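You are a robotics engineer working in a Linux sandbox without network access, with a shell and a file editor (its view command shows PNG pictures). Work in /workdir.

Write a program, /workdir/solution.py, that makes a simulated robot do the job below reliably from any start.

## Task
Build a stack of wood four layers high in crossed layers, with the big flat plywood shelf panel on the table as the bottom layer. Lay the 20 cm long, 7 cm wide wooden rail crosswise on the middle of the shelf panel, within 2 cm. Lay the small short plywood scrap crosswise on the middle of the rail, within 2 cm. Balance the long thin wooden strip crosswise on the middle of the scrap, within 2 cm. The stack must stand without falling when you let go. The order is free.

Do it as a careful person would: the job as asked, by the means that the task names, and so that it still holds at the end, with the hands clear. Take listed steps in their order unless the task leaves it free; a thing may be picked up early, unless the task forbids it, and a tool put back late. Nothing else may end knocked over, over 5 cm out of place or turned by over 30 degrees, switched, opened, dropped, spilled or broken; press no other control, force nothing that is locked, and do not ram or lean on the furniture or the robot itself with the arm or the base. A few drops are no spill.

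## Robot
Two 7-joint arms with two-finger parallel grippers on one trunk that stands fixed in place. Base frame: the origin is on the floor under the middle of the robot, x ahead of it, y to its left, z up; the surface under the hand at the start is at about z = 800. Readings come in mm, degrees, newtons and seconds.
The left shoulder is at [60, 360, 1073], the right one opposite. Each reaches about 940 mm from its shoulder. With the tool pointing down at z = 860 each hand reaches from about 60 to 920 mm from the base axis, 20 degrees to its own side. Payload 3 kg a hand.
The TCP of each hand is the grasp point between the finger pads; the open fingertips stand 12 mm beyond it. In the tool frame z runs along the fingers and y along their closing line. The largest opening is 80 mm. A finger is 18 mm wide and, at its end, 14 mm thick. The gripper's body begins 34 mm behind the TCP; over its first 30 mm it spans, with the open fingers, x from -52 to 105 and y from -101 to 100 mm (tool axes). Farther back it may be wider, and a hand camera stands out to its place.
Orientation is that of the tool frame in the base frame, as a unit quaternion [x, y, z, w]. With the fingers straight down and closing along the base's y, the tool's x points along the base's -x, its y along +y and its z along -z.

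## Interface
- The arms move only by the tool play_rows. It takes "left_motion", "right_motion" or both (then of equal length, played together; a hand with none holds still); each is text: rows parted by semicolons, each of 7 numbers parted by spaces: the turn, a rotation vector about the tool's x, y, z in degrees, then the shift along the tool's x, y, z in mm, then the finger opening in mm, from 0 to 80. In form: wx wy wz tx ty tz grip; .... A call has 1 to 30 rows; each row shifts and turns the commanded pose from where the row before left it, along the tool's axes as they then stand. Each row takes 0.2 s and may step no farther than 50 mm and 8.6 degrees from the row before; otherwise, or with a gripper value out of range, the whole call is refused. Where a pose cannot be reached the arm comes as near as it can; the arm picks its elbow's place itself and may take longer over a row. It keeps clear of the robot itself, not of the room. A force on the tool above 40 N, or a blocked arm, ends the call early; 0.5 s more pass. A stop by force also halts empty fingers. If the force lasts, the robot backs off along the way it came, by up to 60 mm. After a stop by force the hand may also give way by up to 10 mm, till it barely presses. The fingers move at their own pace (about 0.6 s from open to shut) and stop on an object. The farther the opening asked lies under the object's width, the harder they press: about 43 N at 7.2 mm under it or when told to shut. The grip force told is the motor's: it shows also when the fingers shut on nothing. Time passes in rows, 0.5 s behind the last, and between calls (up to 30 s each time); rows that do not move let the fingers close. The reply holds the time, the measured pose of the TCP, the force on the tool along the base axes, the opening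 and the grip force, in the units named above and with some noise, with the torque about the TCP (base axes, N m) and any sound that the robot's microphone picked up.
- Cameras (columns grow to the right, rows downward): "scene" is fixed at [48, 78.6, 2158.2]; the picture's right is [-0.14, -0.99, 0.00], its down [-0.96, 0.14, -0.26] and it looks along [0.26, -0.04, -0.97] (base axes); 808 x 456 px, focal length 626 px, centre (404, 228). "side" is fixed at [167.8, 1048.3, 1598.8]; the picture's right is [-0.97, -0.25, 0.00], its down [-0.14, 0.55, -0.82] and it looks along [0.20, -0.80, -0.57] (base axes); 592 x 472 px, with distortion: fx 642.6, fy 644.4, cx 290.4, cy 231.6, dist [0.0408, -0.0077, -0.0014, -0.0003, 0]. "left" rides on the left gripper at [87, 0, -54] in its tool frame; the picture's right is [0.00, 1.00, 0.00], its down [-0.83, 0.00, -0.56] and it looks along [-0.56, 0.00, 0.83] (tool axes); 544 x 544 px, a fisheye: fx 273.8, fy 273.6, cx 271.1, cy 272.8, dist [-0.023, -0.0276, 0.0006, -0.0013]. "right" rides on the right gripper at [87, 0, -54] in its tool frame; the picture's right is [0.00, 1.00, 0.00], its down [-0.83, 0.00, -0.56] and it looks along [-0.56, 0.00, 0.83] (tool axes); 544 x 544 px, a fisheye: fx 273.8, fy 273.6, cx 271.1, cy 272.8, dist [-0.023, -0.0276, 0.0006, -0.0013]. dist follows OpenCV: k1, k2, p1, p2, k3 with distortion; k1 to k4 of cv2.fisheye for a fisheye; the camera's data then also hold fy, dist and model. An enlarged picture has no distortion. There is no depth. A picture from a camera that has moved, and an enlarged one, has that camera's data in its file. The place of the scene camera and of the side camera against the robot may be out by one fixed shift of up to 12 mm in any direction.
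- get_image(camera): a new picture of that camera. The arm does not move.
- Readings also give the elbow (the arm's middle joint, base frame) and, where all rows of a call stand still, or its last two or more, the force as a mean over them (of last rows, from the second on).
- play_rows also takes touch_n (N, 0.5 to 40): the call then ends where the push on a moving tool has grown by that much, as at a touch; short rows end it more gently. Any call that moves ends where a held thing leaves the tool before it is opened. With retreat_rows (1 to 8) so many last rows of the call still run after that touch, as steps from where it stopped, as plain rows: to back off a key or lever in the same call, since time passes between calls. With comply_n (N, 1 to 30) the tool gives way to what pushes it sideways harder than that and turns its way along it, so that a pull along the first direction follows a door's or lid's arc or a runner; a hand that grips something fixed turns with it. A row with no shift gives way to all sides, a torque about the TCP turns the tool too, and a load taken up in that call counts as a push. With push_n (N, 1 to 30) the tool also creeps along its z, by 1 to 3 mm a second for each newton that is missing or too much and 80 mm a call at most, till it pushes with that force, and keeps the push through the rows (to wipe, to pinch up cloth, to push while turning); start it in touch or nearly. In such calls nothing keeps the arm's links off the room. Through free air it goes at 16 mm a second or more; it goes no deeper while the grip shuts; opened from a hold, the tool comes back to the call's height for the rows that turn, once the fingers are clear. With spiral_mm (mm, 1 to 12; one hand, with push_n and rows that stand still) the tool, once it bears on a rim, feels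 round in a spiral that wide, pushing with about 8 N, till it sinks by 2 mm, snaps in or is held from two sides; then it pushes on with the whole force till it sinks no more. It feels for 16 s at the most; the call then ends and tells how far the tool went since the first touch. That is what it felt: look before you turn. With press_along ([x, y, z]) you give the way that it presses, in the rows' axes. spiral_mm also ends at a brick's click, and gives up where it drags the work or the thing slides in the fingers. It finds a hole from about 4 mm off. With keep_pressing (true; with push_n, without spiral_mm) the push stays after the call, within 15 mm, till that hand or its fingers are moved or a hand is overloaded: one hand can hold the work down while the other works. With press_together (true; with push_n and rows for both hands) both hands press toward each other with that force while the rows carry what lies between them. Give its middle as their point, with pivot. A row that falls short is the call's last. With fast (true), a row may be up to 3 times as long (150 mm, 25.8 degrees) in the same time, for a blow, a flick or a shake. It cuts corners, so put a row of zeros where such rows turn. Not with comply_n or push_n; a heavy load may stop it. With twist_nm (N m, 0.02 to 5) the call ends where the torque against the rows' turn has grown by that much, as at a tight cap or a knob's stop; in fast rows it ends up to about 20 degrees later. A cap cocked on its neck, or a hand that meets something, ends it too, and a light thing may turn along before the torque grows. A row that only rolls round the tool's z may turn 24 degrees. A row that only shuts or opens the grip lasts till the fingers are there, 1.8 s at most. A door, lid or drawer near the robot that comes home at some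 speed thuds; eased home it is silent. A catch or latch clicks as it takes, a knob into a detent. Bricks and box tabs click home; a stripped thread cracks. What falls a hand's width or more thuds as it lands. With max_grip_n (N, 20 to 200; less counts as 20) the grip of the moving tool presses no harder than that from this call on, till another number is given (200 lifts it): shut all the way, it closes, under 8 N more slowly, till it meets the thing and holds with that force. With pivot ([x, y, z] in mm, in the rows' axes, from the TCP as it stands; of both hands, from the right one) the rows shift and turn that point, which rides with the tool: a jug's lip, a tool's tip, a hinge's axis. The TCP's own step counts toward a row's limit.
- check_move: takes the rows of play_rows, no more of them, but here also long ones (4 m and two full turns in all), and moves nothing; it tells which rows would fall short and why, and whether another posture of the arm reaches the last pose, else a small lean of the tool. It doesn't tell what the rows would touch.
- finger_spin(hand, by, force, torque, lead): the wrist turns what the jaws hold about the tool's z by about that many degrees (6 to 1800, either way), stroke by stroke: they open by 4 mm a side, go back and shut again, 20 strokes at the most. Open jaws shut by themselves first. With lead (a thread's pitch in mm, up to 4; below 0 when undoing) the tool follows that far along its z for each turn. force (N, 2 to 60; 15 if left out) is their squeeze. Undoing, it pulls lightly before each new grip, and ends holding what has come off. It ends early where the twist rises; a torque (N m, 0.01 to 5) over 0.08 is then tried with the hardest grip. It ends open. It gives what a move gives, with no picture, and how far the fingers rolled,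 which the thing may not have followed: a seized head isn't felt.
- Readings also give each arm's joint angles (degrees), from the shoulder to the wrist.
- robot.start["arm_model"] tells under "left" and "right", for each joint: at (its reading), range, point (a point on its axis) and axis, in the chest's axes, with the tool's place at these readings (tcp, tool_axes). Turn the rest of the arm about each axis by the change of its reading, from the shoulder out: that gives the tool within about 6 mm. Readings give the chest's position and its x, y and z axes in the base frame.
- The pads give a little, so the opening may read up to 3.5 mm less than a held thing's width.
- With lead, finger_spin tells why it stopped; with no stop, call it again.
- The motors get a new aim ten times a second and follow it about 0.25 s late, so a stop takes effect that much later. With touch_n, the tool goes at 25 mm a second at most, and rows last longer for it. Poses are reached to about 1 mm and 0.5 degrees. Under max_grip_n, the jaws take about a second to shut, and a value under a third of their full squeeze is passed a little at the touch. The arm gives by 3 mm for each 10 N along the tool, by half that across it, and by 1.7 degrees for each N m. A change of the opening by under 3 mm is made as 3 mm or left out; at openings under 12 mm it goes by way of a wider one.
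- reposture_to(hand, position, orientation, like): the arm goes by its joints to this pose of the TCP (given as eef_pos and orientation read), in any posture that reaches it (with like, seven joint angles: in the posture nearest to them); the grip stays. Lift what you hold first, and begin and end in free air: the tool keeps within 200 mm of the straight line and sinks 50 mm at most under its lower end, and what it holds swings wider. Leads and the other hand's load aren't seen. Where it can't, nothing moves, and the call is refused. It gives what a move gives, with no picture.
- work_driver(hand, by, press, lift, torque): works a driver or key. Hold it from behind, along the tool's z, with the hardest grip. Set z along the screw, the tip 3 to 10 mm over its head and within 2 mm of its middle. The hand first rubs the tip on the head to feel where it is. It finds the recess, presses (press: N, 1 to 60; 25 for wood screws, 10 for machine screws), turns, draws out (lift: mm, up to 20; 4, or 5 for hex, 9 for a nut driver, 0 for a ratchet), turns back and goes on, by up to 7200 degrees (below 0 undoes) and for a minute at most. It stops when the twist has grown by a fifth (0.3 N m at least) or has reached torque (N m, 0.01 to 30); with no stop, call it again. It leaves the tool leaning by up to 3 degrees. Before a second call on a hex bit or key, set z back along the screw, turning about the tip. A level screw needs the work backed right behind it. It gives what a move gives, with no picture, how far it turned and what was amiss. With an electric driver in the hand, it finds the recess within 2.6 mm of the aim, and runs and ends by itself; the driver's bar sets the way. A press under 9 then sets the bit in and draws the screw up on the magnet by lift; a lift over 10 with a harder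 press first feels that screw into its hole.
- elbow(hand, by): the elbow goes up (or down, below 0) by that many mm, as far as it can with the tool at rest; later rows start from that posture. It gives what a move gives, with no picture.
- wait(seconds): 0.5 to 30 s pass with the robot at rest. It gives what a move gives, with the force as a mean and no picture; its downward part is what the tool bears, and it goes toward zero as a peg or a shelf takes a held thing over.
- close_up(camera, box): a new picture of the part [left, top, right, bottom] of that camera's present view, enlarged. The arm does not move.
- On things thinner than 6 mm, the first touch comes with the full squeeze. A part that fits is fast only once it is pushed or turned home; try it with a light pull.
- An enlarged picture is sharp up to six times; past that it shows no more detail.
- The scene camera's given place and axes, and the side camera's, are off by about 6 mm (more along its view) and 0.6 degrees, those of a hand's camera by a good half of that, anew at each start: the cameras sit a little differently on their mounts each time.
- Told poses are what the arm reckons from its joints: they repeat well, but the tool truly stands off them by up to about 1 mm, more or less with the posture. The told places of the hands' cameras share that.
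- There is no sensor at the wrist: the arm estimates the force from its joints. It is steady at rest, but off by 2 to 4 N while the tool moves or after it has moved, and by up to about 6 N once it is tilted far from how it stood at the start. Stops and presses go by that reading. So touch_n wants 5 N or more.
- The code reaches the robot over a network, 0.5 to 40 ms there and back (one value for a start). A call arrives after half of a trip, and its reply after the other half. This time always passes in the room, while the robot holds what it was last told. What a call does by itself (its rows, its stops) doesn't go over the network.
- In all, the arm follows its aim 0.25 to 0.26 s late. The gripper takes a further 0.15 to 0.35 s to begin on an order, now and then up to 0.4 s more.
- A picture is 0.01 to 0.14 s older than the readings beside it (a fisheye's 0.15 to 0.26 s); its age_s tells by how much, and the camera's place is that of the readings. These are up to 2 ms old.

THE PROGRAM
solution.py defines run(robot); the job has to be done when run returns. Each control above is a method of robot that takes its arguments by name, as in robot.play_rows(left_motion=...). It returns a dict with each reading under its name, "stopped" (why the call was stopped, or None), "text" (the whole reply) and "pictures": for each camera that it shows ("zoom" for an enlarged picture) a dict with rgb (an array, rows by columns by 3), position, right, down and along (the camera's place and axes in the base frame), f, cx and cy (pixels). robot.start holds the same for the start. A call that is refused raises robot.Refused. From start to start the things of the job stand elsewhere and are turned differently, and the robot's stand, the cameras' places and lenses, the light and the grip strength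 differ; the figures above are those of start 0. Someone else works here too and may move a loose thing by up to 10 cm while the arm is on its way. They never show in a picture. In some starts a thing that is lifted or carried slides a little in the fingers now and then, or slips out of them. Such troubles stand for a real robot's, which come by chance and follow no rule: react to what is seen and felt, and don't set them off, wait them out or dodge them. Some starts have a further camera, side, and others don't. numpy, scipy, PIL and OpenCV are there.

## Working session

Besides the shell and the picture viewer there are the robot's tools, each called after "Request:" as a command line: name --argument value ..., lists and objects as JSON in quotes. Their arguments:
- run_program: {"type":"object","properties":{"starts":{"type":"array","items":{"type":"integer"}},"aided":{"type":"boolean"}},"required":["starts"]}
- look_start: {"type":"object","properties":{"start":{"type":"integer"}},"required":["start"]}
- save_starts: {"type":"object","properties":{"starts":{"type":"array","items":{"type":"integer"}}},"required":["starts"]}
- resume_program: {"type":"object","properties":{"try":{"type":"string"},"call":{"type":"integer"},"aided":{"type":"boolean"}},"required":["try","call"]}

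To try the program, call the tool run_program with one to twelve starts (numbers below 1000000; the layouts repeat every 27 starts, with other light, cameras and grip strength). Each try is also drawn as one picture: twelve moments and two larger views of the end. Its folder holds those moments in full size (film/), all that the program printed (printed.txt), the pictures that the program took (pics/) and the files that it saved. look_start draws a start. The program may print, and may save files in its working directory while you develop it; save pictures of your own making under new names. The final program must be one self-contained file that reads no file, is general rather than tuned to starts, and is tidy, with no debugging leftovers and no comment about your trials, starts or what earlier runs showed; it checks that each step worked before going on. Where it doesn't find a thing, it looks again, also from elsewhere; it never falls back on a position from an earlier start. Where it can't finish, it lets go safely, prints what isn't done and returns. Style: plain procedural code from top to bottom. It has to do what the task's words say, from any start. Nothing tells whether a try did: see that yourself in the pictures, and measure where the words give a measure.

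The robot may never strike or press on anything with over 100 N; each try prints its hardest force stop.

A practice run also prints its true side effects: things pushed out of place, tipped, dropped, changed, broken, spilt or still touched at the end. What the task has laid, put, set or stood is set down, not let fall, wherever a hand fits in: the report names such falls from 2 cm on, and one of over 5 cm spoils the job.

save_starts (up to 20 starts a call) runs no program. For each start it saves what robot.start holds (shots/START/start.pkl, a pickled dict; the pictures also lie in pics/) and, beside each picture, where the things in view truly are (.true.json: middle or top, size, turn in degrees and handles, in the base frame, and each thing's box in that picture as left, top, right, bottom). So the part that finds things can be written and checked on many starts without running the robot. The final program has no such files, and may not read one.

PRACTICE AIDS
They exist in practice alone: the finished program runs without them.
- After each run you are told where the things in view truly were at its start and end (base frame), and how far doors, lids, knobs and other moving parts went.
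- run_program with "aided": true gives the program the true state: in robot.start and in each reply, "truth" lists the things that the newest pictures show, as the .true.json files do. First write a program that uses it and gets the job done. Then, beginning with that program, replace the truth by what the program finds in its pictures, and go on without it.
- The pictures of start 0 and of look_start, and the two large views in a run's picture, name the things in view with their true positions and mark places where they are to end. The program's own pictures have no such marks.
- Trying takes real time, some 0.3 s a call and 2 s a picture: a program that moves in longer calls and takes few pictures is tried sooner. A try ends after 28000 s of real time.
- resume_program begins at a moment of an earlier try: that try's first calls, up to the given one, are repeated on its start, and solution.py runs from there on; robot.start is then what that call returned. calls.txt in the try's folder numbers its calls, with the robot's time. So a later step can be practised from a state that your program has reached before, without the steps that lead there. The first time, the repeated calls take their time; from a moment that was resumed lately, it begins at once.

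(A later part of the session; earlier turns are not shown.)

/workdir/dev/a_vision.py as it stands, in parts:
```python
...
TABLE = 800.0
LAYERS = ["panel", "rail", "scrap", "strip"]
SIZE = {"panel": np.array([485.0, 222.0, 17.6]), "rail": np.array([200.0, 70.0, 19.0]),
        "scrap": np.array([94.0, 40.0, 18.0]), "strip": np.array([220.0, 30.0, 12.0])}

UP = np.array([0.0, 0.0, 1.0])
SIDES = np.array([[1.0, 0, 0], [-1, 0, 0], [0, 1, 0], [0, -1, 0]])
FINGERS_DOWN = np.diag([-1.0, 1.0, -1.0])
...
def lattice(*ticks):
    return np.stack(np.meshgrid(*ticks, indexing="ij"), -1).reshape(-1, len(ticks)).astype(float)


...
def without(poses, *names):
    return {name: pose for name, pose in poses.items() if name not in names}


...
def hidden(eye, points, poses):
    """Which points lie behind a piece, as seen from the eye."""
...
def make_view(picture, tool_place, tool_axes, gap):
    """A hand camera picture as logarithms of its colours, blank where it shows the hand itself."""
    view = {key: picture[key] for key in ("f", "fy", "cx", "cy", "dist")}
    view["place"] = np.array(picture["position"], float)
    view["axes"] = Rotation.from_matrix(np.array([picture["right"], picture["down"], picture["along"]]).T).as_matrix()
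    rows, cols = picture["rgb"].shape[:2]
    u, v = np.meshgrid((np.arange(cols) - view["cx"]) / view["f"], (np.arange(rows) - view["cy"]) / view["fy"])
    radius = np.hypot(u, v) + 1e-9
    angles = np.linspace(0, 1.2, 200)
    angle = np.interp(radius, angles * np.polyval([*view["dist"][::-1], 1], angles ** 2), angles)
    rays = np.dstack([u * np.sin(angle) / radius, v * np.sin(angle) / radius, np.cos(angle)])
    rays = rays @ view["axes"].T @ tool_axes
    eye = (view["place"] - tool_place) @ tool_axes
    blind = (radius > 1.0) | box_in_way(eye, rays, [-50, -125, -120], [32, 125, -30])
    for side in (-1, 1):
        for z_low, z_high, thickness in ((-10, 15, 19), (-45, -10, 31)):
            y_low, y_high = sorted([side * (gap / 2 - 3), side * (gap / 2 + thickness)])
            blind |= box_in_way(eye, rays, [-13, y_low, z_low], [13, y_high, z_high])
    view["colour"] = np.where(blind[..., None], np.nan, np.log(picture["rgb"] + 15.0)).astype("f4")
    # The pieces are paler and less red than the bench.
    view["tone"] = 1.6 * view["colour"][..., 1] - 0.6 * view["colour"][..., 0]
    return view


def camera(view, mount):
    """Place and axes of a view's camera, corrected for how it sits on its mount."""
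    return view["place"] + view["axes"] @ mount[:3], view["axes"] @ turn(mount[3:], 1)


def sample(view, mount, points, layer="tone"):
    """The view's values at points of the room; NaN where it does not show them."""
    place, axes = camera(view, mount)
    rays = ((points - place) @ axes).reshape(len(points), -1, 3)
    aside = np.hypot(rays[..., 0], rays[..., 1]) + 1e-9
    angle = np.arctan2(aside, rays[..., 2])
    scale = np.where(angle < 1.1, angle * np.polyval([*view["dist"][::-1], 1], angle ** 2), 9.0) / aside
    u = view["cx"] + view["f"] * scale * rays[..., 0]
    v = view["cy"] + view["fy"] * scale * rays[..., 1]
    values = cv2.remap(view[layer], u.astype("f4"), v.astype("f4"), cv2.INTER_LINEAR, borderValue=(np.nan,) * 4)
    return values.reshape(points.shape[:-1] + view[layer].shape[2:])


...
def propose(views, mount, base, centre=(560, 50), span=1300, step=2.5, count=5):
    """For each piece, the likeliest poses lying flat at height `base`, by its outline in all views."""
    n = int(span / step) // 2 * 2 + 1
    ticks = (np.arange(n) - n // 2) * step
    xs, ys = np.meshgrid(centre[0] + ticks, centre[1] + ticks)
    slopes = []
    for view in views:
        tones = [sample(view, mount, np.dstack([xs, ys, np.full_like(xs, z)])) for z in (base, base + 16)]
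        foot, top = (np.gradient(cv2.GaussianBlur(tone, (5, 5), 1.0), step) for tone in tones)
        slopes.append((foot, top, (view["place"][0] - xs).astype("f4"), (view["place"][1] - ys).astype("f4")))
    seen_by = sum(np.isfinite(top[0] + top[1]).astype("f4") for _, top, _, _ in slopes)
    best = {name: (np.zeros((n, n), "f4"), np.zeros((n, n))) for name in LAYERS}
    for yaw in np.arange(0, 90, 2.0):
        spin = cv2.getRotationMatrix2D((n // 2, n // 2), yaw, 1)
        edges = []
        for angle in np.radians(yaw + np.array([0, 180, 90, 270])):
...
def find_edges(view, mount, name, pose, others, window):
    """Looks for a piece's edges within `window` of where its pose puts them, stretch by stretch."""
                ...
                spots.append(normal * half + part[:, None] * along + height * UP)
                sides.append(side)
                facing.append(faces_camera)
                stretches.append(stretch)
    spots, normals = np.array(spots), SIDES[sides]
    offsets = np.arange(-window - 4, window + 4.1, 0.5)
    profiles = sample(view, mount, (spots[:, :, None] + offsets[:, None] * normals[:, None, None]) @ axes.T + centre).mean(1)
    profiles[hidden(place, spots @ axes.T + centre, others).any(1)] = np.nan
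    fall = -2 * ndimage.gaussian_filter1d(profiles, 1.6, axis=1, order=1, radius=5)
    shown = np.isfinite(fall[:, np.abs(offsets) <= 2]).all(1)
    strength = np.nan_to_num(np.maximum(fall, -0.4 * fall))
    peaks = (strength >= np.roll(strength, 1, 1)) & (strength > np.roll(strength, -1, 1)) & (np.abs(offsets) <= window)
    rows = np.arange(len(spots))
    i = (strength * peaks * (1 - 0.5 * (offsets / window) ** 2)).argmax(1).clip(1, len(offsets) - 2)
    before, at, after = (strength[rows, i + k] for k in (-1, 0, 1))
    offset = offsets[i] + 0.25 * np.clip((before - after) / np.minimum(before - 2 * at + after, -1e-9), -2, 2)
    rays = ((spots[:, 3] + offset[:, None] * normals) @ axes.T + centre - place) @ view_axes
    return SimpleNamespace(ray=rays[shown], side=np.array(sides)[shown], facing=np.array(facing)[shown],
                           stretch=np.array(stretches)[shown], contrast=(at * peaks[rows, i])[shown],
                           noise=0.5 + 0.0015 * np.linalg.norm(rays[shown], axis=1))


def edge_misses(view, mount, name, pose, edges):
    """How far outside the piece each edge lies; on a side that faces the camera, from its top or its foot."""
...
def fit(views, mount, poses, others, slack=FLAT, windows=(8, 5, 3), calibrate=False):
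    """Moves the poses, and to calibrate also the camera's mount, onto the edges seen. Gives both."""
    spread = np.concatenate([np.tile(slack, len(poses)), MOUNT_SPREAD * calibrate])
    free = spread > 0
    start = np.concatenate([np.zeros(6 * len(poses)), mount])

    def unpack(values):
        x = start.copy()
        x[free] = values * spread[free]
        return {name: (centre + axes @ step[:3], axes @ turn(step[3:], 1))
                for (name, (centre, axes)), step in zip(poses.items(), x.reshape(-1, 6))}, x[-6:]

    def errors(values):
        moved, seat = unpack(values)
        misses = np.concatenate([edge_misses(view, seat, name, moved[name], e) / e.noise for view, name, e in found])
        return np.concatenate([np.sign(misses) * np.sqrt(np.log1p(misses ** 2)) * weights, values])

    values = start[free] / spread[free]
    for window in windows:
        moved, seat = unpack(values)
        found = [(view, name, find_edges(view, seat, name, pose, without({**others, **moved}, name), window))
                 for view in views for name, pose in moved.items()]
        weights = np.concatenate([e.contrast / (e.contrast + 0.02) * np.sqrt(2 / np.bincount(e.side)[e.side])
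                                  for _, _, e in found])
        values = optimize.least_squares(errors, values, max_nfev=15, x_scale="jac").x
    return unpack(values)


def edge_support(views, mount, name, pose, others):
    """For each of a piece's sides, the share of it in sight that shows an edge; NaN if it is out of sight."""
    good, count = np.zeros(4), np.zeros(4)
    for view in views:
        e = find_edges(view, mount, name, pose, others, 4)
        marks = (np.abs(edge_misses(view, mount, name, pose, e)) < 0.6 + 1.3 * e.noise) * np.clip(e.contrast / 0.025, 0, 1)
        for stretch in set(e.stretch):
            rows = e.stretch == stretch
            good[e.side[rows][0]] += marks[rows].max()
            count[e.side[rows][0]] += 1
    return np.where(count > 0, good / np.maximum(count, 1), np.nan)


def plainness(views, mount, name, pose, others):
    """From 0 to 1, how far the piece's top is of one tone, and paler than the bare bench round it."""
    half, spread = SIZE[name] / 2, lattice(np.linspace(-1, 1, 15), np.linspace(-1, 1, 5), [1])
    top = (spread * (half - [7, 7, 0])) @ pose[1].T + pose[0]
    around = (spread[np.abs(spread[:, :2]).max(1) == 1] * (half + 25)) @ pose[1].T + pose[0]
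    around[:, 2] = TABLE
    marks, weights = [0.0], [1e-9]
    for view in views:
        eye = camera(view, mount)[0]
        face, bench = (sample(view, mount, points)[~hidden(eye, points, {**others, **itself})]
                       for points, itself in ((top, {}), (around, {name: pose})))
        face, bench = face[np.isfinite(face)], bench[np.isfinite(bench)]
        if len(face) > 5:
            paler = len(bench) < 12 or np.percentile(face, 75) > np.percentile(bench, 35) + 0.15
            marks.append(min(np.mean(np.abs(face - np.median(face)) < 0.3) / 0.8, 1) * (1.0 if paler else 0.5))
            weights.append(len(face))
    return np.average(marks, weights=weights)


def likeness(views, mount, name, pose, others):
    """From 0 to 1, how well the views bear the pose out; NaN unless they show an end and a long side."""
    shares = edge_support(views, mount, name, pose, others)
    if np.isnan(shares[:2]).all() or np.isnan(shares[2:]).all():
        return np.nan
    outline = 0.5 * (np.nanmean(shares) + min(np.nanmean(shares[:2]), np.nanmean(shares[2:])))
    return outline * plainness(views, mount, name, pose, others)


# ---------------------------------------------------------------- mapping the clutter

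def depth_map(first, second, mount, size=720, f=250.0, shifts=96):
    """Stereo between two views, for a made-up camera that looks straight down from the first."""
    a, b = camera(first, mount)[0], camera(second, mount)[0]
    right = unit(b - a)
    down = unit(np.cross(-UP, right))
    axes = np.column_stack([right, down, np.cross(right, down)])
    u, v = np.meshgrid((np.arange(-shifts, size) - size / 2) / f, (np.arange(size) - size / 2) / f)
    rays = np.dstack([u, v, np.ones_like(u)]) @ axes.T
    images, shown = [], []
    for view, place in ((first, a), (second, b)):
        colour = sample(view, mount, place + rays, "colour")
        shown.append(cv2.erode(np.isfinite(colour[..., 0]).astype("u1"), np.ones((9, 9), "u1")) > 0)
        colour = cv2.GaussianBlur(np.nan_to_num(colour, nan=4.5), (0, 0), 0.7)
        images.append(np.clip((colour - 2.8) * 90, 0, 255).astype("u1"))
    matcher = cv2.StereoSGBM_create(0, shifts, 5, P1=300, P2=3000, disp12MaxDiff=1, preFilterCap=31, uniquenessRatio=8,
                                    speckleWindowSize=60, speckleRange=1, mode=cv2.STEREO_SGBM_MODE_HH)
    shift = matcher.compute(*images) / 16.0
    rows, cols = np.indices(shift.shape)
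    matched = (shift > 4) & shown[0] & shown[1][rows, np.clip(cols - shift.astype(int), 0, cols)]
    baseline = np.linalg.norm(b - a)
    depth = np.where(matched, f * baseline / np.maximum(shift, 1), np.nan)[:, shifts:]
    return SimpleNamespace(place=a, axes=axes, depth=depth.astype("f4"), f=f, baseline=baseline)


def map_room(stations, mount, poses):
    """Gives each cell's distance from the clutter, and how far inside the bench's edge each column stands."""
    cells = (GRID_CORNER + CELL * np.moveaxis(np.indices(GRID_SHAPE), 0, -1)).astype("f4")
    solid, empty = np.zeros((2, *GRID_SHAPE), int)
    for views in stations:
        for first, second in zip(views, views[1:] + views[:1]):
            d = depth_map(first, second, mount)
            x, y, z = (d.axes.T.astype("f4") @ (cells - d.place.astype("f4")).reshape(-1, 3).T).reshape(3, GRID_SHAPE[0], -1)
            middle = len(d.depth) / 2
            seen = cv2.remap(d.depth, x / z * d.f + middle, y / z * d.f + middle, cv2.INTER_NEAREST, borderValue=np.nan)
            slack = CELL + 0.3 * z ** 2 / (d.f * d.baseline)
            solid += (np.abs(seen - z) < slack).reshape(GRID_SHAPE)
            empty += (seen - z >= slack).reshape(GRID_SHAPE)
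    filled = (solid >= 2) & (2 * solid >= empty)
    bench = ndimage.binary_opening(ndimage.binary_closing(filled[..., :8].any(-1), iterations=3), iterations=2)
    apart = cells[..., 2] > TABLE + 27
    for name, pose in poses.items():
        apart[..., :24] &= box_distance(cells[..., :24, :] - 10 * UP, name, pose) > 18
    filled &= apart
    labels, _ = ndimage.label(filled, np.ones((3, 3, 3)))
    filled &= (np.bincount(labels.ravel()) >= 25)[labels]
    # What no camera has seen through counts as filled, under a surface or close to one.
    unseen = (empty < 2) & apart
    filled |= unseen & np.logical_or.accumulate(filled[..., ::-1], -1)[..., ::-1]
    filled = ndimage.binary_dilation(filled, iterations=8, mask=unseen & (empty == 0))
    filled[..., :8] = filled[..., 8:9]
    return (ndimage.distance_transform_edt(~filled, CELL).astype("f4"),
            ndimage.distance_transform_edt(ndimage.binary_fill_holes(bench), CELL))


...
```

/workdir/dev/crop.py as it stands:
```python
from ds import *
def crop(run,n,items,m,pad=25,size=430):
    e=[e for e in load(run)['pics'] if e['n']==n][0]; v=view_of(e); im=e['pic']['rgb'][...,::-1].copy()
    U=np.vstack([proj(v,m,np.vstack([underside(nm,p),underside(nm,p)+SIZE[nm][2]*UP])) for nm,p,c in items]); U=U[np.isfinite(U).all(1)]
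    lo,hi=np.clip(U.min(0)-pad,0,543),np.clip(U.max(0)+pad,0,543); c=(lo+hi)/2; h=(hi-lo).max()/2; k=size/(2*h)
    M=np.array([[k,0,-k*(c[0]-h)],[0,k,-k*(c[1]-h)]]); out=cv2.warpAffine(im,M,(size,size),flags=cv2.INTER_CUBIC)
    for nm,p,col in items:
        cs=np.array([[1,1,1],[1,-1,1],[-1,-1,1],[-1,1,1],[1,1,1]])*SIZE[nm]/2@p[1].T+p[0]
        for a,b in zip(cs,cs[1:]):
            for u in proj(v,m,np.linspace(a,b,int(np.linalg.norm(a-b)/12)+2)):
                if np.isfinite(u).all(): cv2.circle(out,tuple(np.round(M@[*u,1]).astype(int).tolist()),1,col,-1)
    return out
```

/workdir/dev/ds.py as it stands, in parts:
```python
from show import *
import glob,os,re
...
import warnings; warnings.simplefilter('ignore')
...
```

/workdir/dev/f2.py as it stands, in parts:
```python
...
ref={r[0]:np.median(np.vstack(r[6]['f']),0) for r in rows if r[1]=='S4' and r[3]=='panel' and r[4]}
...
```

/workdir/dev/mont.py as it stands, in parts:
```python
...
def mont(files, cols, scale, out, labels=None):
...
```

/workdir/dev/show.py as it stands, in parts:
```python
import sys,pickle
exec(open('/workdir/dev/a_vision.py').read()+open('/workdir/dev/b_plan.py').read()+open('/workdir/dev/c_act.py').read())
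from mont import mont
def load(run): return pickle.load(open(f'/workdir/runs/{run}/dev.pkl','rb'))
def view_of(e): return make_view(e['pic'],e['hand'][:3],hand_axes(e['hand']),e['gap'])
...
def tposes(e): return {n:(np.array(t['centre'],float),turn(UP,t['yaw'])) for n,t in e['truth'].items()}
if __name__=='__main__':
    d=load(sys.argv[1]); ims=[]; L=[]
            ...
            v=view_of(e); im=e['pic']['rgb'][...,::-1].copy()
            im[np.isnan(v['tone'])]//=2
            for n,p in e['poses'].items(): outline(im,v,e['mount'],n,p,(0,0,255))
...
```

```bash
cd /workdir/dev && mkdir -p old && cp a_vision.py b_plan.py c_act.py z_dev.py old/ && python - <<'EOF'
import re
s=open('a_vision.py').read()
def rep(a,b):
    global s
    assert s.count(a)==1,(s.count(a),a)
    s=s.replace(a,b)
rep('''UP = np.array([0.0, 0.0, 1.0])
''','''# Blends of the logarithms of red, green and blue. Sun and shade leave the redness much as it is.
TONE = np.array([-0.6, 1.6, 0.0], "f4")
WARMTH = np.array([1.2, 0.0, -1.2], "f4")
REDNESS = np.array([1.0, -1.6, 0.6], "f4")
REDDER_THAN_PANEL = {"panel": 0.0, "rail": 0.0, "scrap": -0.025, "strip": -0.012}
GLARE = np.log(248 + 15.0)

UP = np.array([0.0, 0.0, 1.0])
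''')
rep('''    rays = np.dstack([u * np.sin(angle) / radius, v * np.sin(angle) / radius, np.cos(angle)])
    rays = rays @ view["axes"].T @ tool_axes
    eye = (view["place"] - tool_place) @ tool_axes
''','''    view["rays"] = np.dstack([u * np.sin(angle) / radius, v * np.sin(angle) / radius, np.cos(angle)]).astype("f4")
    eye, rays = (view["place"] - tool_place) @ tool_axes, view["rays"] @ view["axes"].T @ tool_axes
''')
rep('''    view["colour"] = np.where(blind[..., None], np.nan, np.log(picture["rgb"] + 15.0)).astype("f4")
    # The pieces are paler and less red than the bench.
    view["tone"] = 1.6 * view["colour"][..., 1] - 0.6 * view["colour"][..., 0]
    return view
''','''    view["whole"] = np.where(blind[..., None], np.nan, np.log(picture["rgb"] + 15.0)).astype("f4")
    view["colour"] = view["whole"].copy()
    return view
''')
rep('''def sample(view, mount, points, layer="tone"):
    """The view's values at points of the room; NaN where it does not show them."""''','''def sample(view, mount, points, layer="colour"):
    """The view's colours at points of the room; NaN where it does not show them."""''')
rep('''    return values.reshape(points.shape[:-1] + view[layer].shape[2:])''','''    return values.reshape(points.shape)''')
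rep('''np.full_like(xs, z)])) for z in (base, base + 16)]''','''np.full_like(xs, z)])) @ TONE for z in (base, base + 16)]''')
rep('''    fall = -2 * ndimage.gaussian_filter1d(profiles, 1.6, axis=1, order=1, radius=5)
    shown = np.isfinite(fall[:, np.abs(offsets) <= 2]).all(1)
    strength = np.nan_to_num(np.maximum(fall, -0.4 * fall))
''','''    fall = -2 * ndimage.gaussian_filter1d(profiles, 1.6, axis=1, order=1, radius=5)
    shown = np.isfinite(fall[:, np.abs(offsets) <= 2, 0]).all(1)
    # The pieces are mostly paler than what lies round them.
    strength = np.hypot(np.maximum(fall @ TONE, -0.6 * fall @ TONE), fall @ WARMTH)
    grain = np.nanpercentile(strength[shown], 35, axis=1) if shown.any() else 0
    strength = np.nan_to_num(strength)
''')
rep('''    rays = ((spots[:, 3] + offset[:, None] * normals) @ axes.T + centre - place) @ view_axes
    return SimpleNamespace(ray=rays[shown], side=np.array(sides)[shown], facing=np.array(facing)[shown],
                           stretch=np.array(stretches)[shown], contrast=(at * peaks[rows, i])[shown],
                           noise=0.5 + 0.0015 * np.linalg.norm(rays[shown], axis=1))
''','''    rays = ((spots[:, 3] + offset[:, None] * normals) @ axes.T + centre - place)[shown]
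    return SimpleNamespace(ray=rays @ view_axes, side=np.array(sides)[shown], facing=np.array(facing)[shown],
                           stretch=np.array(stretches)[shown],
                           clarity=np.clip(((at * peaks[rows, i])[shown] - grain) / (0.03 + grain), 0, 1),
                           noise=0.5 + 0.0017 * (rays ** 2).sum(1) / np.maximum(-rays[:, 2], 30))
''')
rep('''        weights = np.concatenate([e.contrast / (e.contrast + 0.02) * np.sqrt(2 / np.bincount(e.side)[e.side])
                                  for _, _, e in found])
''','''        weights = np.concatenate([np.sqrt(2 * e.clarity / np.bincount(e.side)[e.side]) for _, _, e in found])
''')
a=s.index('def edge_support'); b=s.index('# ---------------------------------------------------------------- mapping')
s=s[:a]+'''def edge_support(views, mount, name, pose, others):
    """The shares of a piece's ends and of its long sides that show an edge; NaN where they are out of sight."""
    good, count = np.zeros((2, 4))
    for view in views:
        e = find_edges(view, mount, name, pose, others, 4)
        marks = (np.abs(edge_misses(view, mount, name, pose, e)) < 0.6 + 1.3 * e.noise) * e.clarity
        for stretch in set(e.stretch):
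            rows = e.stretch == stretch
            good[e.side[rows][0]] += marks[rows].max()
            count[e.side[rows][0]] += 1
    good, count = (np.reshape(total / (count + 2), (2, 2)).sum(1) for total in (good, count.copy()))
    return good / np.where(count > 0, count, np.nan)


def face_colours(view, mount, name, pose, others):
    """The colours that a view shows on a piece's top."""
    spots = lattice(np.linspace(-1, 1, 15), np.linspace(-1, 1, 5), [1]) * (SIZE[name] / 2 - [7, 7, 0])
    patches = (spots[:, None] + 1.5 * SIDES) @ pose[1].T + pose[0]
    colours = sample(view, mount, patches).mean(1)[~hidden(camera(view, mount)[0], patches[:, 0], others)]
    return colours[np.isfinite(colours[:, 0])]


def panel_redness(views, mount, poses):
    """How red the panel looks in this camera and light; NaN if glare hides it."""
    colours = np.vstack([face_colours(view, mount, "panel", poses["panel"], without(poses, "panel")) for view in views])
    colours = colours[colours.max(1) < GLARE]
    return np.median(colours @ REDNESS) if len(colours) > 30 else np.nan


def likeness(views, mount, name, pose, others, redness):
    """From 0 to 1, how well outline and colour bear the pose out; NaN unless an end and a long side are in sight."""
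    fitting = []
    for face in (face_colours(view, mount, name, pose, others) for view in views):
        if len(face) > 5:
            off = np.nan_to_num(face @ REDNESS - redness - REDDER_THAN_PANEL[name]) * (face.max(1) < GLARE)
            fitting.extend(np.clip(2 - np.abs(off) / 0.035, 0, 1) * (np.abs(face @ TONE - np.median(face @ TONE)) < 0.5))
    shares = edge_support(views, mount, name, pose, others)
    return (shares.mean() + shares.min()) / 2 * min(sum(fitting) / (0.85 * len(fitting) + 1), 1)


'''+s[b:]
rep('''colour = sample(view, mount, place + rays, "colour")''','''colour = sample(view, mount, place + rays, "whole")''')
rep('''def map_room(stations''','''def depth_along(depths, rays):
    """How many times their length the rays go from a depth map's camera before they meet a surface."""
    x, y, z = np.moveaxis(rays.astype("f4") @ depths.axes.astype("f4"), -1, 0)
    u, v = (part / np.maximum(z, 1e-3) * depths.f + len(depths.depth) / 2 for part in (x, y))
    return cv2.remap(depths.depth, u, v, cv2.INTER_NEAREST, borderValue=np.nan) / np.maximum(z, 1e-3)


def blank_clutter(views, mount):
    """Blanks what stands higher than the stack in each view, so that it neither passes for a piece nor spoils one."""
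    for view, other in zip(views, views[1:] + views[:1]):
        place, axes = camera(view, mount)
        rays = view["rays"] @ axes.T
        tall = (place[2] + rays[..., 2] * depth_along(depth_map(view, other, mount), rays) > TABLE + 90).astype("u1")
        tall = cv2.morphologyEx(cv2.medianBlur(tall, 7), cv2.MORPH_CLOSE, np.ones((13, 13), "u1"))
        view["colour"][tall > 0] = np.nan


def map_room(stations''')
open('a_vision.py','w').write(s)
EOF
sed -i "s/v\['tone'\]/v['colour'][...,0]/" show.py
cat > ev.py <<'EOF'
from ds import *
def views_of(d,m):
    E={e['n']:e for e in d['pics']}; V={}
    S=[e for e in d['pics'][:12]]
    for i in range(0,12,3):
        vs=[view_of(e) for e in S[i:i+3]]; blank_clutter(vs,np.zeros(6)); V[S[i]['n']]=vs[0]
    return E,V
def evaluate(refit=False):
    rows=[]
    for f in sorted(glob.glob('set_*.pkl')):
        items,m=pickle.load(open(f,'rb')); d=load(items[0][0]); E,V=views_of(d,m); cache={}
        T=tposes(d['pics'][11]); red=panel_redness(list(V.values()),m,T)
        for run,k,ns,n,p,oth,ok,err in items:
            for i in ns:
                if i not in cache: cache[i]=V[i] if i in V else view_of(E[i])
            if len(cache)>8: cache={i:cache[i] for i in ns}
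            vs=[cache[i] for i in ns]
            if refit and ok:
                t=tposes(E[ns[-1]] if k[0]!='S' else d['pics'][11])[n]; t=(np.r_[t[0][:2],p[0][2]],t[1]); p=fit(vs,m,{n:(t[0]+[2,-2,0],t[1])},oth)[0][n]; err=np.linalg.norm(p[0]-t[0])
            rows.append((run,k,ns,n,ok,err,likeness(vs,m,n,p,oth,red),p,edge_support(vs,m,n,p,oth)))
    return rows
def report(rows,f=lambda x:x):
    for k in ('S2','S4','H','L','I'):
        for n in LAYERS:
            P=[r for r in rows if r[1]==k and r[3]==n and r[4]]
            pos=np.sort([f(r[6]) for r in P]); neg=np.array([f(r[6]) for r in rows if r[1]==k and r[3]==n and not r[4]])
            if len(pos): print('%-3s%-6s'%(k,n),'pos(%d)'%len(pos),pos[:5],'nan',np.isnan(pos).sum(),'err %.1f %.1f'%(np.mean([r[5] for r in P]),max(r[5] for r in P)),' neg(%d)'%len(neg),np.sort(np.nan_to_num(neg))[::-1][:5])
if __name__=='__main__':
    rows=evaluate(True); report(rows); pickle.dump(rows,open('rows.pkl','wb'))
    for n in LAYERS[:3]:
        print(n,'L support pos',np.sort([np.nanmean(r[8]) for r in rows if r[1]=='L' and r[3]==n and r[4]]),'neg pct',np.nanpercentile([np.nanmean(r[8]) for r in rows if r[1]=='L' and r[3]==n and not r[4]],[25,50,75,90]))
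EOF
time python ev.py
```

```text
S2 panel  pos(9) [0.83 0.88 0.92 0.95 0.96] nan 0 err 1.7 2.9  neg(25) [0.61 0.51 0.41 0.4  0.37]
S2 rail   pos(9) [0.81 0.87 0.93 0.94 0.97] nan 0 err 1.1 1.8  neg(34) [0.57 0.49 0.48 0.43 0.4 ]
S2 scrap  pos(9) [0.68 0.69 0.73 0.88 0.89] nan 1 err 1.7 2.8  neg(81) [0.7  0.69 0.59 0.57 0.56]
S2 strip  pos(9) [0.6  0.62 0.81 0.82 0.85] nan 0 err 1.3 3.4  neg(66) [0.73 0.69 0.65 0.65 0.61]
S4 panel  pos(9) [0.84 0.86 0.86 0.87 0.9 ] nan 0 err 1.6 2.8  neg(24) [0.56 0.49 0.47 0.39 0.35]
S4 rail   pos(9) [0.85 0.88 0.9  0.96 0.98] nan 0 err 1.0 1.7  neg(34) [0.63 0.58 0.54 0.52 0.46]
S4 scrap  pos(9) [0.65 0.71 0.81 0.87 0.94] nan 0 err 1.4 2.2  neg(74) [0.66 0.54 0.52 0.5  0.49]
S4 strip  pos(9) [0.8  0.83 0.84 0.9  0.91] nan 0 err 1.0 1.7  neg(55) [0.64 0.54 0.51 0.5  0.48]
H  rail   pos(15) [0.62 0.62 0.75 1.   1.  ] nan 0 err 1.6 3.8  neg(156) [0.62 0.62 0.61 0.56 0.49]
H  scrap  pos(24) [0.65 0.81 0.91 0.91 0.98] nan 0 err 1.3 2.7  neg(266) [0.61 0.56 0.53 0.51 0.49]
H  strip  pos(13) [0.93 1.   1.   1.   1.  ] nan 0 err 1.0 1.7  neg(156) [0.97 0.69 0.63 0.6  0.54]
L  panel  pos(9) [0.59 0.64 0.7  0.72 0.82] nan 1 err 2.5 4.4  neg(108) [0.64 0.57 0.53 0.52 0.5 ]
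L  rail   pos(9) [0.57 0.86 0.87 1.   1.  ] nan 0 err 1.2 2.6  neg(107) [1.   0.72 0.72 0.7  0.62]
L  scrap  pos(9) [0.44 0.62 0.97 1.   1.  ] nan 1 err 1.8 4.6  neg(106) [0.54 0.52 0.5  0.39 0.37]
I  panel  pos(27) [0.7  0.71 0.8  0.93 0.93] nan 0 err 1.7 3.5  neg(324) [0.64 0.64 0.62 0.62 0.62]
I  rail   pos(27) [0.7  0.74 0.76 0.84 0.85] nan 0 err 1.3 2.4  neg(324) [0.64 0.6  0.59 0.59 0.59]
I  scrap  pos(18) [0.57 0.61 0.66 0.68 0.95] nan 0 err 1.9 4.9  neg(215) [0.51 0.5  0.46 0.42 0.42]
I  strip  pos(9) [0.98 0.98 1.   1.   1.  ] nan 0 err 1.4 2.6  neg(108) [0.63 0.58 0.55 0.54 0.51]
panel L support pos [0.66 0.71 0.8  0.81 0.88 0.95 1.   1.   1.  ] neg pct [0.16 0.28 0.49 0.53]
rail L support pos [0.66 0.91 0.92 1.   1.   1.   1.   1.   1.  ] neg pct [0.3  0.4  0.49 0.66]
scrap L support pos [0.63 0.75 0.98 1.   1.   1.   1.   1.   1.  ] neg pct [0.19 0.26 0.33 0.43]
real	2m5.909s
user	1m58.062s
sys	0m8.564s
```

```bash
cd /workdir/dev && cat > f8.py <<'EOF'
from crop import *
rows=pickle.load(open('rows.pkl','rb')); ims=[];L=[]
def add(r,n):
    m=pickle.load(open(f'set_{r[0]}.pkl','rb'))[1]; ims.append(crop(r[0],n,[(r[3],r[7],(255,0,0) if r[4] else (0,0,255))],m,size=320)); L.append(f'{r[0][9:]} {r[1]} {r[3]} {r[6]:.2f}')
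    print(L[-1],r[2],r[7][0].round(),r[8],'err %.1f'%r[5])
for r in sorted([r for r in rows if r[1] in('S2','S4') and not r[4] and r[6]>0.63],key=lambda r:-r[6])[:8]: add(r,r[2][0])
for r in sorted([r for r in rows if r[1] in('I','H') and r[4] and r[6]<0.69],key=lambda r:r[6])[:8]: add(r,r[2][0])
mont(ims,4,1,'m1.png',L)
EOF
python f8.py
```

```text
2 S2 strip 0.73 [5, 11] [830. 178. 806.] [0.9  0.67] err 390.0
5 S2 scrap 0.70 [4, 10] [525.  24. 846.] [0.68 0.78] err 256.5
3 S2 scrap 0.69 [4, 10] [580.  24. 846.] [0.66 0.76] err 350.4
13 S2 strip 0.69 [5, 11] [822. 305. 843.] [0.99 0.59] err 340.7
2 S4 scrap 0.66 [5, 11, 17, 23] [835. 244. 809.] [1.   0.54] err 205.0
3 S2 strip 0.65 [4, 10] [847. 147. 806.] [1.   0.53] err 318.8
3 S2 strip 0.65 [4, 10] [832. 116. 806.] [1.   0.53] err 315.7
3 S4 strip 0.64 [4, 10, 16, 22] [832. 116. 806.] [1.   0.52] err 315.3
5 I scrap 0.57 [92, 94] [ 323. -111.  846.] [0.97 0.44] err 4.5
2 I scrap 0.61 [121, 123] [ 413. -121.  846.] [0.95 0.5 ] err 3.1
0 H rail 0.62 [29] [306. 130. 810.] [0.5 1. ] err 1.4
0 H rail 0.62 [35] [308. 132. 810.] [0.5 1. ] err 1.4
2 H scrap 0.65 [85] [642. 304. 809.] [0.53 1.  ] err 2.7
5 I scrap 0.66 [67, 69] [ 324. -111.  846.] [0.9  0.58] err 4.9
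2 I scrap 0.68 [104, 106] [ 413. -121.  846.] [0.93 0.6 ] err 4.4
```

View /workdir/dev/m1.png

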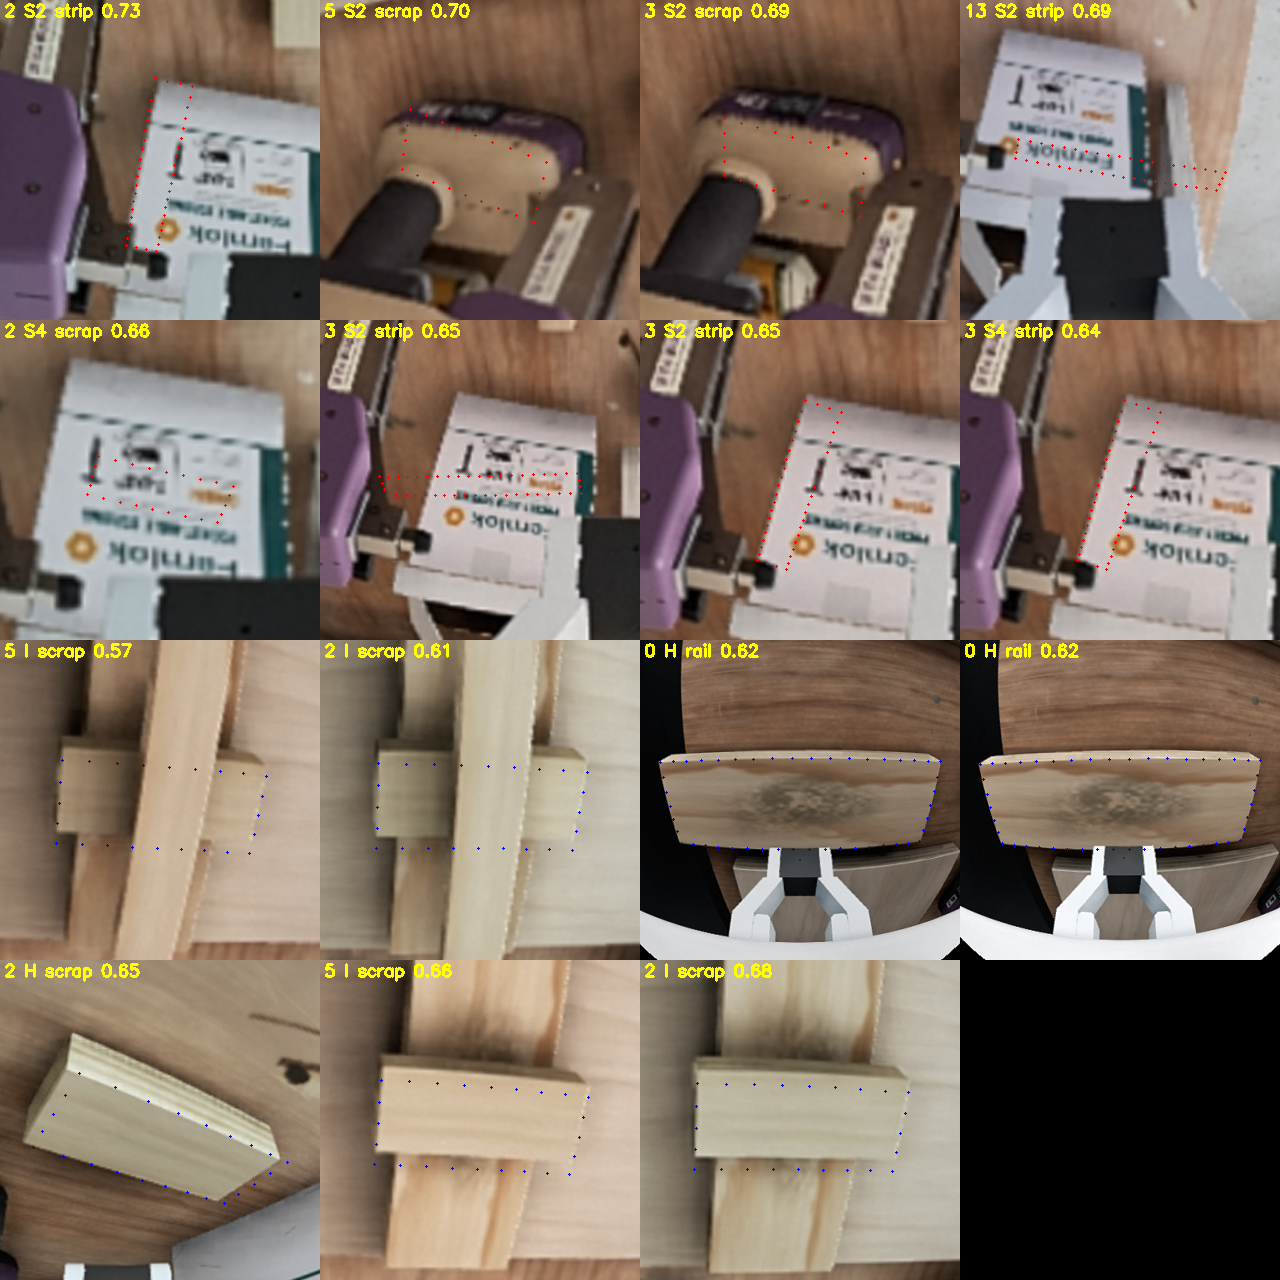

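```bash
cd /workdir/dev && python - <<'EOF'
from f2 import *
import json
for t in json.load(open('/workdir/shots/2/pics/000_scene.true.json'))['things']: print(t['name'],t['centre'],t['size'],t['foot_top_z'])
W=np.array([1,0,-1.])
for k in ('S4','H','L','I'):
    for n in LAYERS:
        v=[np.median(f@W)-ref[r[0]]@W for r in rows if r[1]==k and r[3]==n and r[4] for f in r[6]['f'] if len(f)>15]
        if v: print(k,n,np.percentile(v,[0,5,50,95,100]))
print([ (r[0][9:],round(float(np.median(np.vstack(r[6]['f'])@W)-ref[r[0]]@W),2)) for r in rows if r[1]=='S2' and not r[4] and r[7][0][0]>800 and r[6]['old']>0.55])
print({k:round(float(v@W),2) for k,v in ref.items()})
EOF
```

```text
fir rail [413.0, 324.0, 809.0] [200.0, 70.0, 19.0] [800.0, 819.0]
plywood shelf panel [410.0, -120.0, 809.0] [485.0, 222.0, 18.0] [800.0, 817.0]
plywood scrap [639.0, 304.0, 809.0] [94.0, 40.0, 18.0] [800.0, 818.0]
fir trim strip [522.0, 417.0, 806.0] [220.0, 30.0, 12.0] [800.0, 812.0]
brad nailer [606.0, 110.0, 966.0] [237.0, 76.0, 257.0] [838.0, 1095.0]Traceback (most recent call last):
  File "<stdin>", line 3, in <module>
KeyError: 'size'
```

```bash
cd /workdir/dev && python - <<'EOF'
from f2 import *
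import json
for t in json.load(open('/workdir/shots/2/pics/000_scene.true.json'))['things'][5:]: print(t['name'],t.get('centre',t.get('top')),t.get('size'),t.get('foot_top_z'))
W=np.array([1,0,-1.])
for k in ('S4','H','L','I'):
    for n in LAYERS:
        v=[np.median(f@W)-ref[r[0]]@W for r in rows if r[1]==k and r[3]==n and r[4] for f in r[6]['f'] if len(f)>15]
        if v: print(k,n,np.percentile(v,[0,5,50,95,100]))
print([ (r[0][9:],round(float(np.median(np.vstack(r[6]['f'])@W)-ref[r[0]]@W),2)) for r in rows if r[1]=='S2' and not r[4] and r[7][0][0]>800 and r[6]['old']>0.55])
print({k:round(float(v@W),2) for k,v in ref.items()})
EOF
```

```text
beige brad nailer trigger [600.0, 82.0, 960.0] None None
beige brad nailer depth dial [647.0, 199.0, 1068.0] None None
beige brad nailer safety tip [632.0, 232.0, 1058.0] None None
pack two left latch [556.0, 67.0, 824.0] None None
beige impact driver square bit [727.0, 92.0, 1008.0] None None
battery pack [595.0, 59.0, 821.0] [134.0, 76.0, 42.0] [800.0, 842.0]
tape measure [565.0, 215.0, 833.0] [72.0, 32.0, 67.0] [800.0, 867.0]
beige impact driver trigger [786.0, -6.0, 949.0] None None
impact driver [788.0, -11.0, 942.0] [165.0, 76.0, 198.0] [843.0, 1041.0]
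glue bottle [695.0, -5.0, 817.0] [54.0, 33.0, 120.0] [799.0, 834.0]
screw carton lid [706.0, 267.0, 1035.0] None None
S4 panel [-0.02 -0.01  0.    0.05  0.07]
S4 rail [0.02 0.03 0.09 0.17 0.17]
S4 scrap [-0.15 -0.05  0.    0.08  0.1 ]
S4 strip [-0.06 -0.04  0.01  0.09  0.11]
H rail [0.03 0.05 0.1  0.18 0.18]
H scrap [-0.02 -0.02  0.01  0.09  0.09]
H strip [-0.04 -0.04 -0.    0.11  0.11]
L panel [-0.03 -0.02  0.01  0.02  0.02]
L rail [0.15 0.15 0.17 0.2  0.22]
L scrap [0.09 0.09 0.12 0.14 0.15]
I panel [-0.05 -0.04  0.01  0.02  0.02]
I rail [0.05 0.07 0.14 0.21 0.22]
I scrap [-0.02 -0.01  0.07  0.14  0.14]
I strip [-0.01 -0.    0.05  0.09  0.09]
[('13', 0.07), ('3', -0.2), ('3', -0.21), ('6', 0.21), ('6', 0.17), ('6', 0.17), ('6', -0.01)]
{'008_start0': 0.17, '009_start13': 0.12, '009_start2': 0.15, '009_start21': 0.24, '009_start25': 0.13, '009_start26': 0.17, '009_start3': 0.26, '009_start5': 0.2, '009_start6': 0.14}
```

```bash
cd /workdir/dev && python - <<'EOF'
s=open('a_vision.py').read()
def rep(a,b):
    global s
    assert s.count(a)==1,(s.count(a),a)
    s=s.replace(a,b)
rep('''noise=0.5 + 0.0017 * (rays ** 2).sum(1) / np.maximum(-rays[:, 2], 30))''','''noise=0.4 + (0.3 + 0.0013 * ranges) * ranges / np.maximum(-rays[:, 2], 30))''')
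rep('''    return SimpleNamespace(ray=rays @ view_axes''','''    ranges = np.linalg.norm(rays, axis=1)
    return SimpleNamespace(ray=rays @ view_axes''')
rep('''        return np.concatenate([np.sign(misses) * np.sqrt(np.log1p(misses ** 2)) * weights, values])''','''        return np.concatenate([np.sign(misses) * np.sqrt(np.log1p((misses * 3 / window) ** 2)) * weights, values])''')
rep('''def blank_clutter(views, mount):
    """Blanks what stands higher than the stack in each view, so that it neither passes for a piece nor spoils one."""''','''def blank_clutter(views, mount, ceiling):
    """Blanks what stands above the ceiling in each view, so that it neither passes for a piece nor spoils one."""''')
rep('''rays) > TABLE + 90)''','''rays) > ceiling)''')
open('a_vision.py','w').write(s)
EOF
sed -i 's/blank_clutter(vs,np.zeros(6))/blank_clutter(vs,np.zeros(6),849)/' ev.py; time python ev.py; python - <<'EOF'
import sys; sys.path.insert(0,'/workdir/dev')
from ev import *
ims=[]
for run in ('009_start25','009_start3'):
    E,V=views_of(load(run),None)
    for n,v in V.items():
        im=E[n]['pic']['rgb'][...,::-1].copy(); k=np.isnan(v['colour'][...,0]); im[k]=im[k]*[0.3,0.3,1]; ims.append(im)
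mont(ims,4,0.7,'/workdir/dev/m1.png',list(range(8)))
EOF
```

```text
S2 panel  pos(9) [0.79 0.88 0.92 0.95 0.96] nan 0 err 1.7 2.9  neg(25) [0.61 0.51 0.41 0.39 0.37]
S2 rail   pos(9) [0.81 0.87 0.89 0.94 0.97] nan 0 err 1.1 1.7  neg(34) [0.58 0.5  0.48 0.42 0.41]
S2 scrap  pos(9) [0.67 0.71 0.73 0.76 0.89] nan 1 err 2.2 5.8  neg(81) [0.92 0.59 0.58 0.58 0.57]
S2 strip  pos(9) [0.6  0.62 0.81 0.84 0.85] nan 0 err 1.3 3.3  neg(66) [0.73 0.69 0.65 0.61 0.6 ]
S4 panel  pos(9) [0.8  0.86 0.86 0.87 0.91] nan 0 err 1.6 2.8  neg(24) [0.56 0.49 0.45 0.4  0.35]
S4 rail   pos(9) [0.85 0.87 0.89 0.96 0.98] nan 0 err 1.0 1.7  neg(34) [0.61 0.6  0.54 0.52 0.43]
S4 scrap  pos(9) [0.63 0.72 0.85 0.87 0.94] nan 0 err 1.4 2.2  neg(74) [0.75 0.66 0.59 0.59 0.54]
S4 strip  pos(9) [0.82 0.83 0.83 0.91 0.92] nan 0 err 1.0 1.7  neg(55) [0.53 0.52 0.51 0.5  0.45]
H  rail   pos(15) [0.75 1.   1.   1.   1.  ] nan 0 err 1.6 3.6  neg(156) [0.62 0.62 0.61 0.56 0.55]
H  scrap  pos(24) [0.81 0.91 0.91 0.98 0.99] nan 0 err 1.2 2.7  neg(266) [0.68 0.61 0.55 0.51 0.5 ]
H  strip  pos(13) [0.93 1.   1.   1.   1.  ] nan 0 err 1.0 1.7  neg(156) [0.97 0.69 0.63 0.6  0.55]
L  panel  pos(9) [0.62 0.64 0.7  0.73 0.8 ] nan 1 err 2.7 4.4  neg(108) [0.64 0.57 0.53 0.52 0.5 ]
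L  rail   pos(9) [0.85 0.87 1.   1.   1.  ] nan 0 err 1.2 2.6  neg(107) [1.   0.72 0.72 0.7  0.64]
L  scrap  pos(9) [0.43 1.   1.   1.   1.  ] nan 1 err 1.5 2.3  neg(106) [0.54 0.52 0.5  0.4  0.39]
I  panel  pos(27) [0.78 0.79 0.85 0.93 0.94] nan 0 err 1.8 3.5  neg(324) [0.64 0.64 0.63 0.63 0.62]
I  rail   pos(27) [0.71 0.75 0.77 0.85 0.85] nan 0 err 1.3 2.4  neg(324) [0.64 0.6  0.59 0.59 0.59]
I  scrap  pos(18) [0.61 0.91 0.94 0.95 0.96] nan 0 err 1.5 3.1  neg(215) [0.51 0.5  0.46 0.43 0.43]
I  strip  pos(9) [0.62 0.98 0.98 1.   1.  ] nan 0 err 1.8 4.6  neg(108) [0.63 0.58 0.55 0.54 0.52]
panel L support pos [0.71 0.75 0.8  0.82 0.87 0.88 0.95 1.   1.  ] neg pct [0.16 0.28 0.49 0.53]
rail L support pos [0.91 0.92 1.   1.   1.   1.   1.   1.   1.  ] neg pct [0.33 0.42 0.55 0.67]
scrap L support pos [0.63 1.   1.   1.   1.   1.   1.   1.   1.  ] neg pct [0.19 0.26 0.35 0.45]
real	2m4.037s
user	1m56.541s
sys	0m8.347s
```

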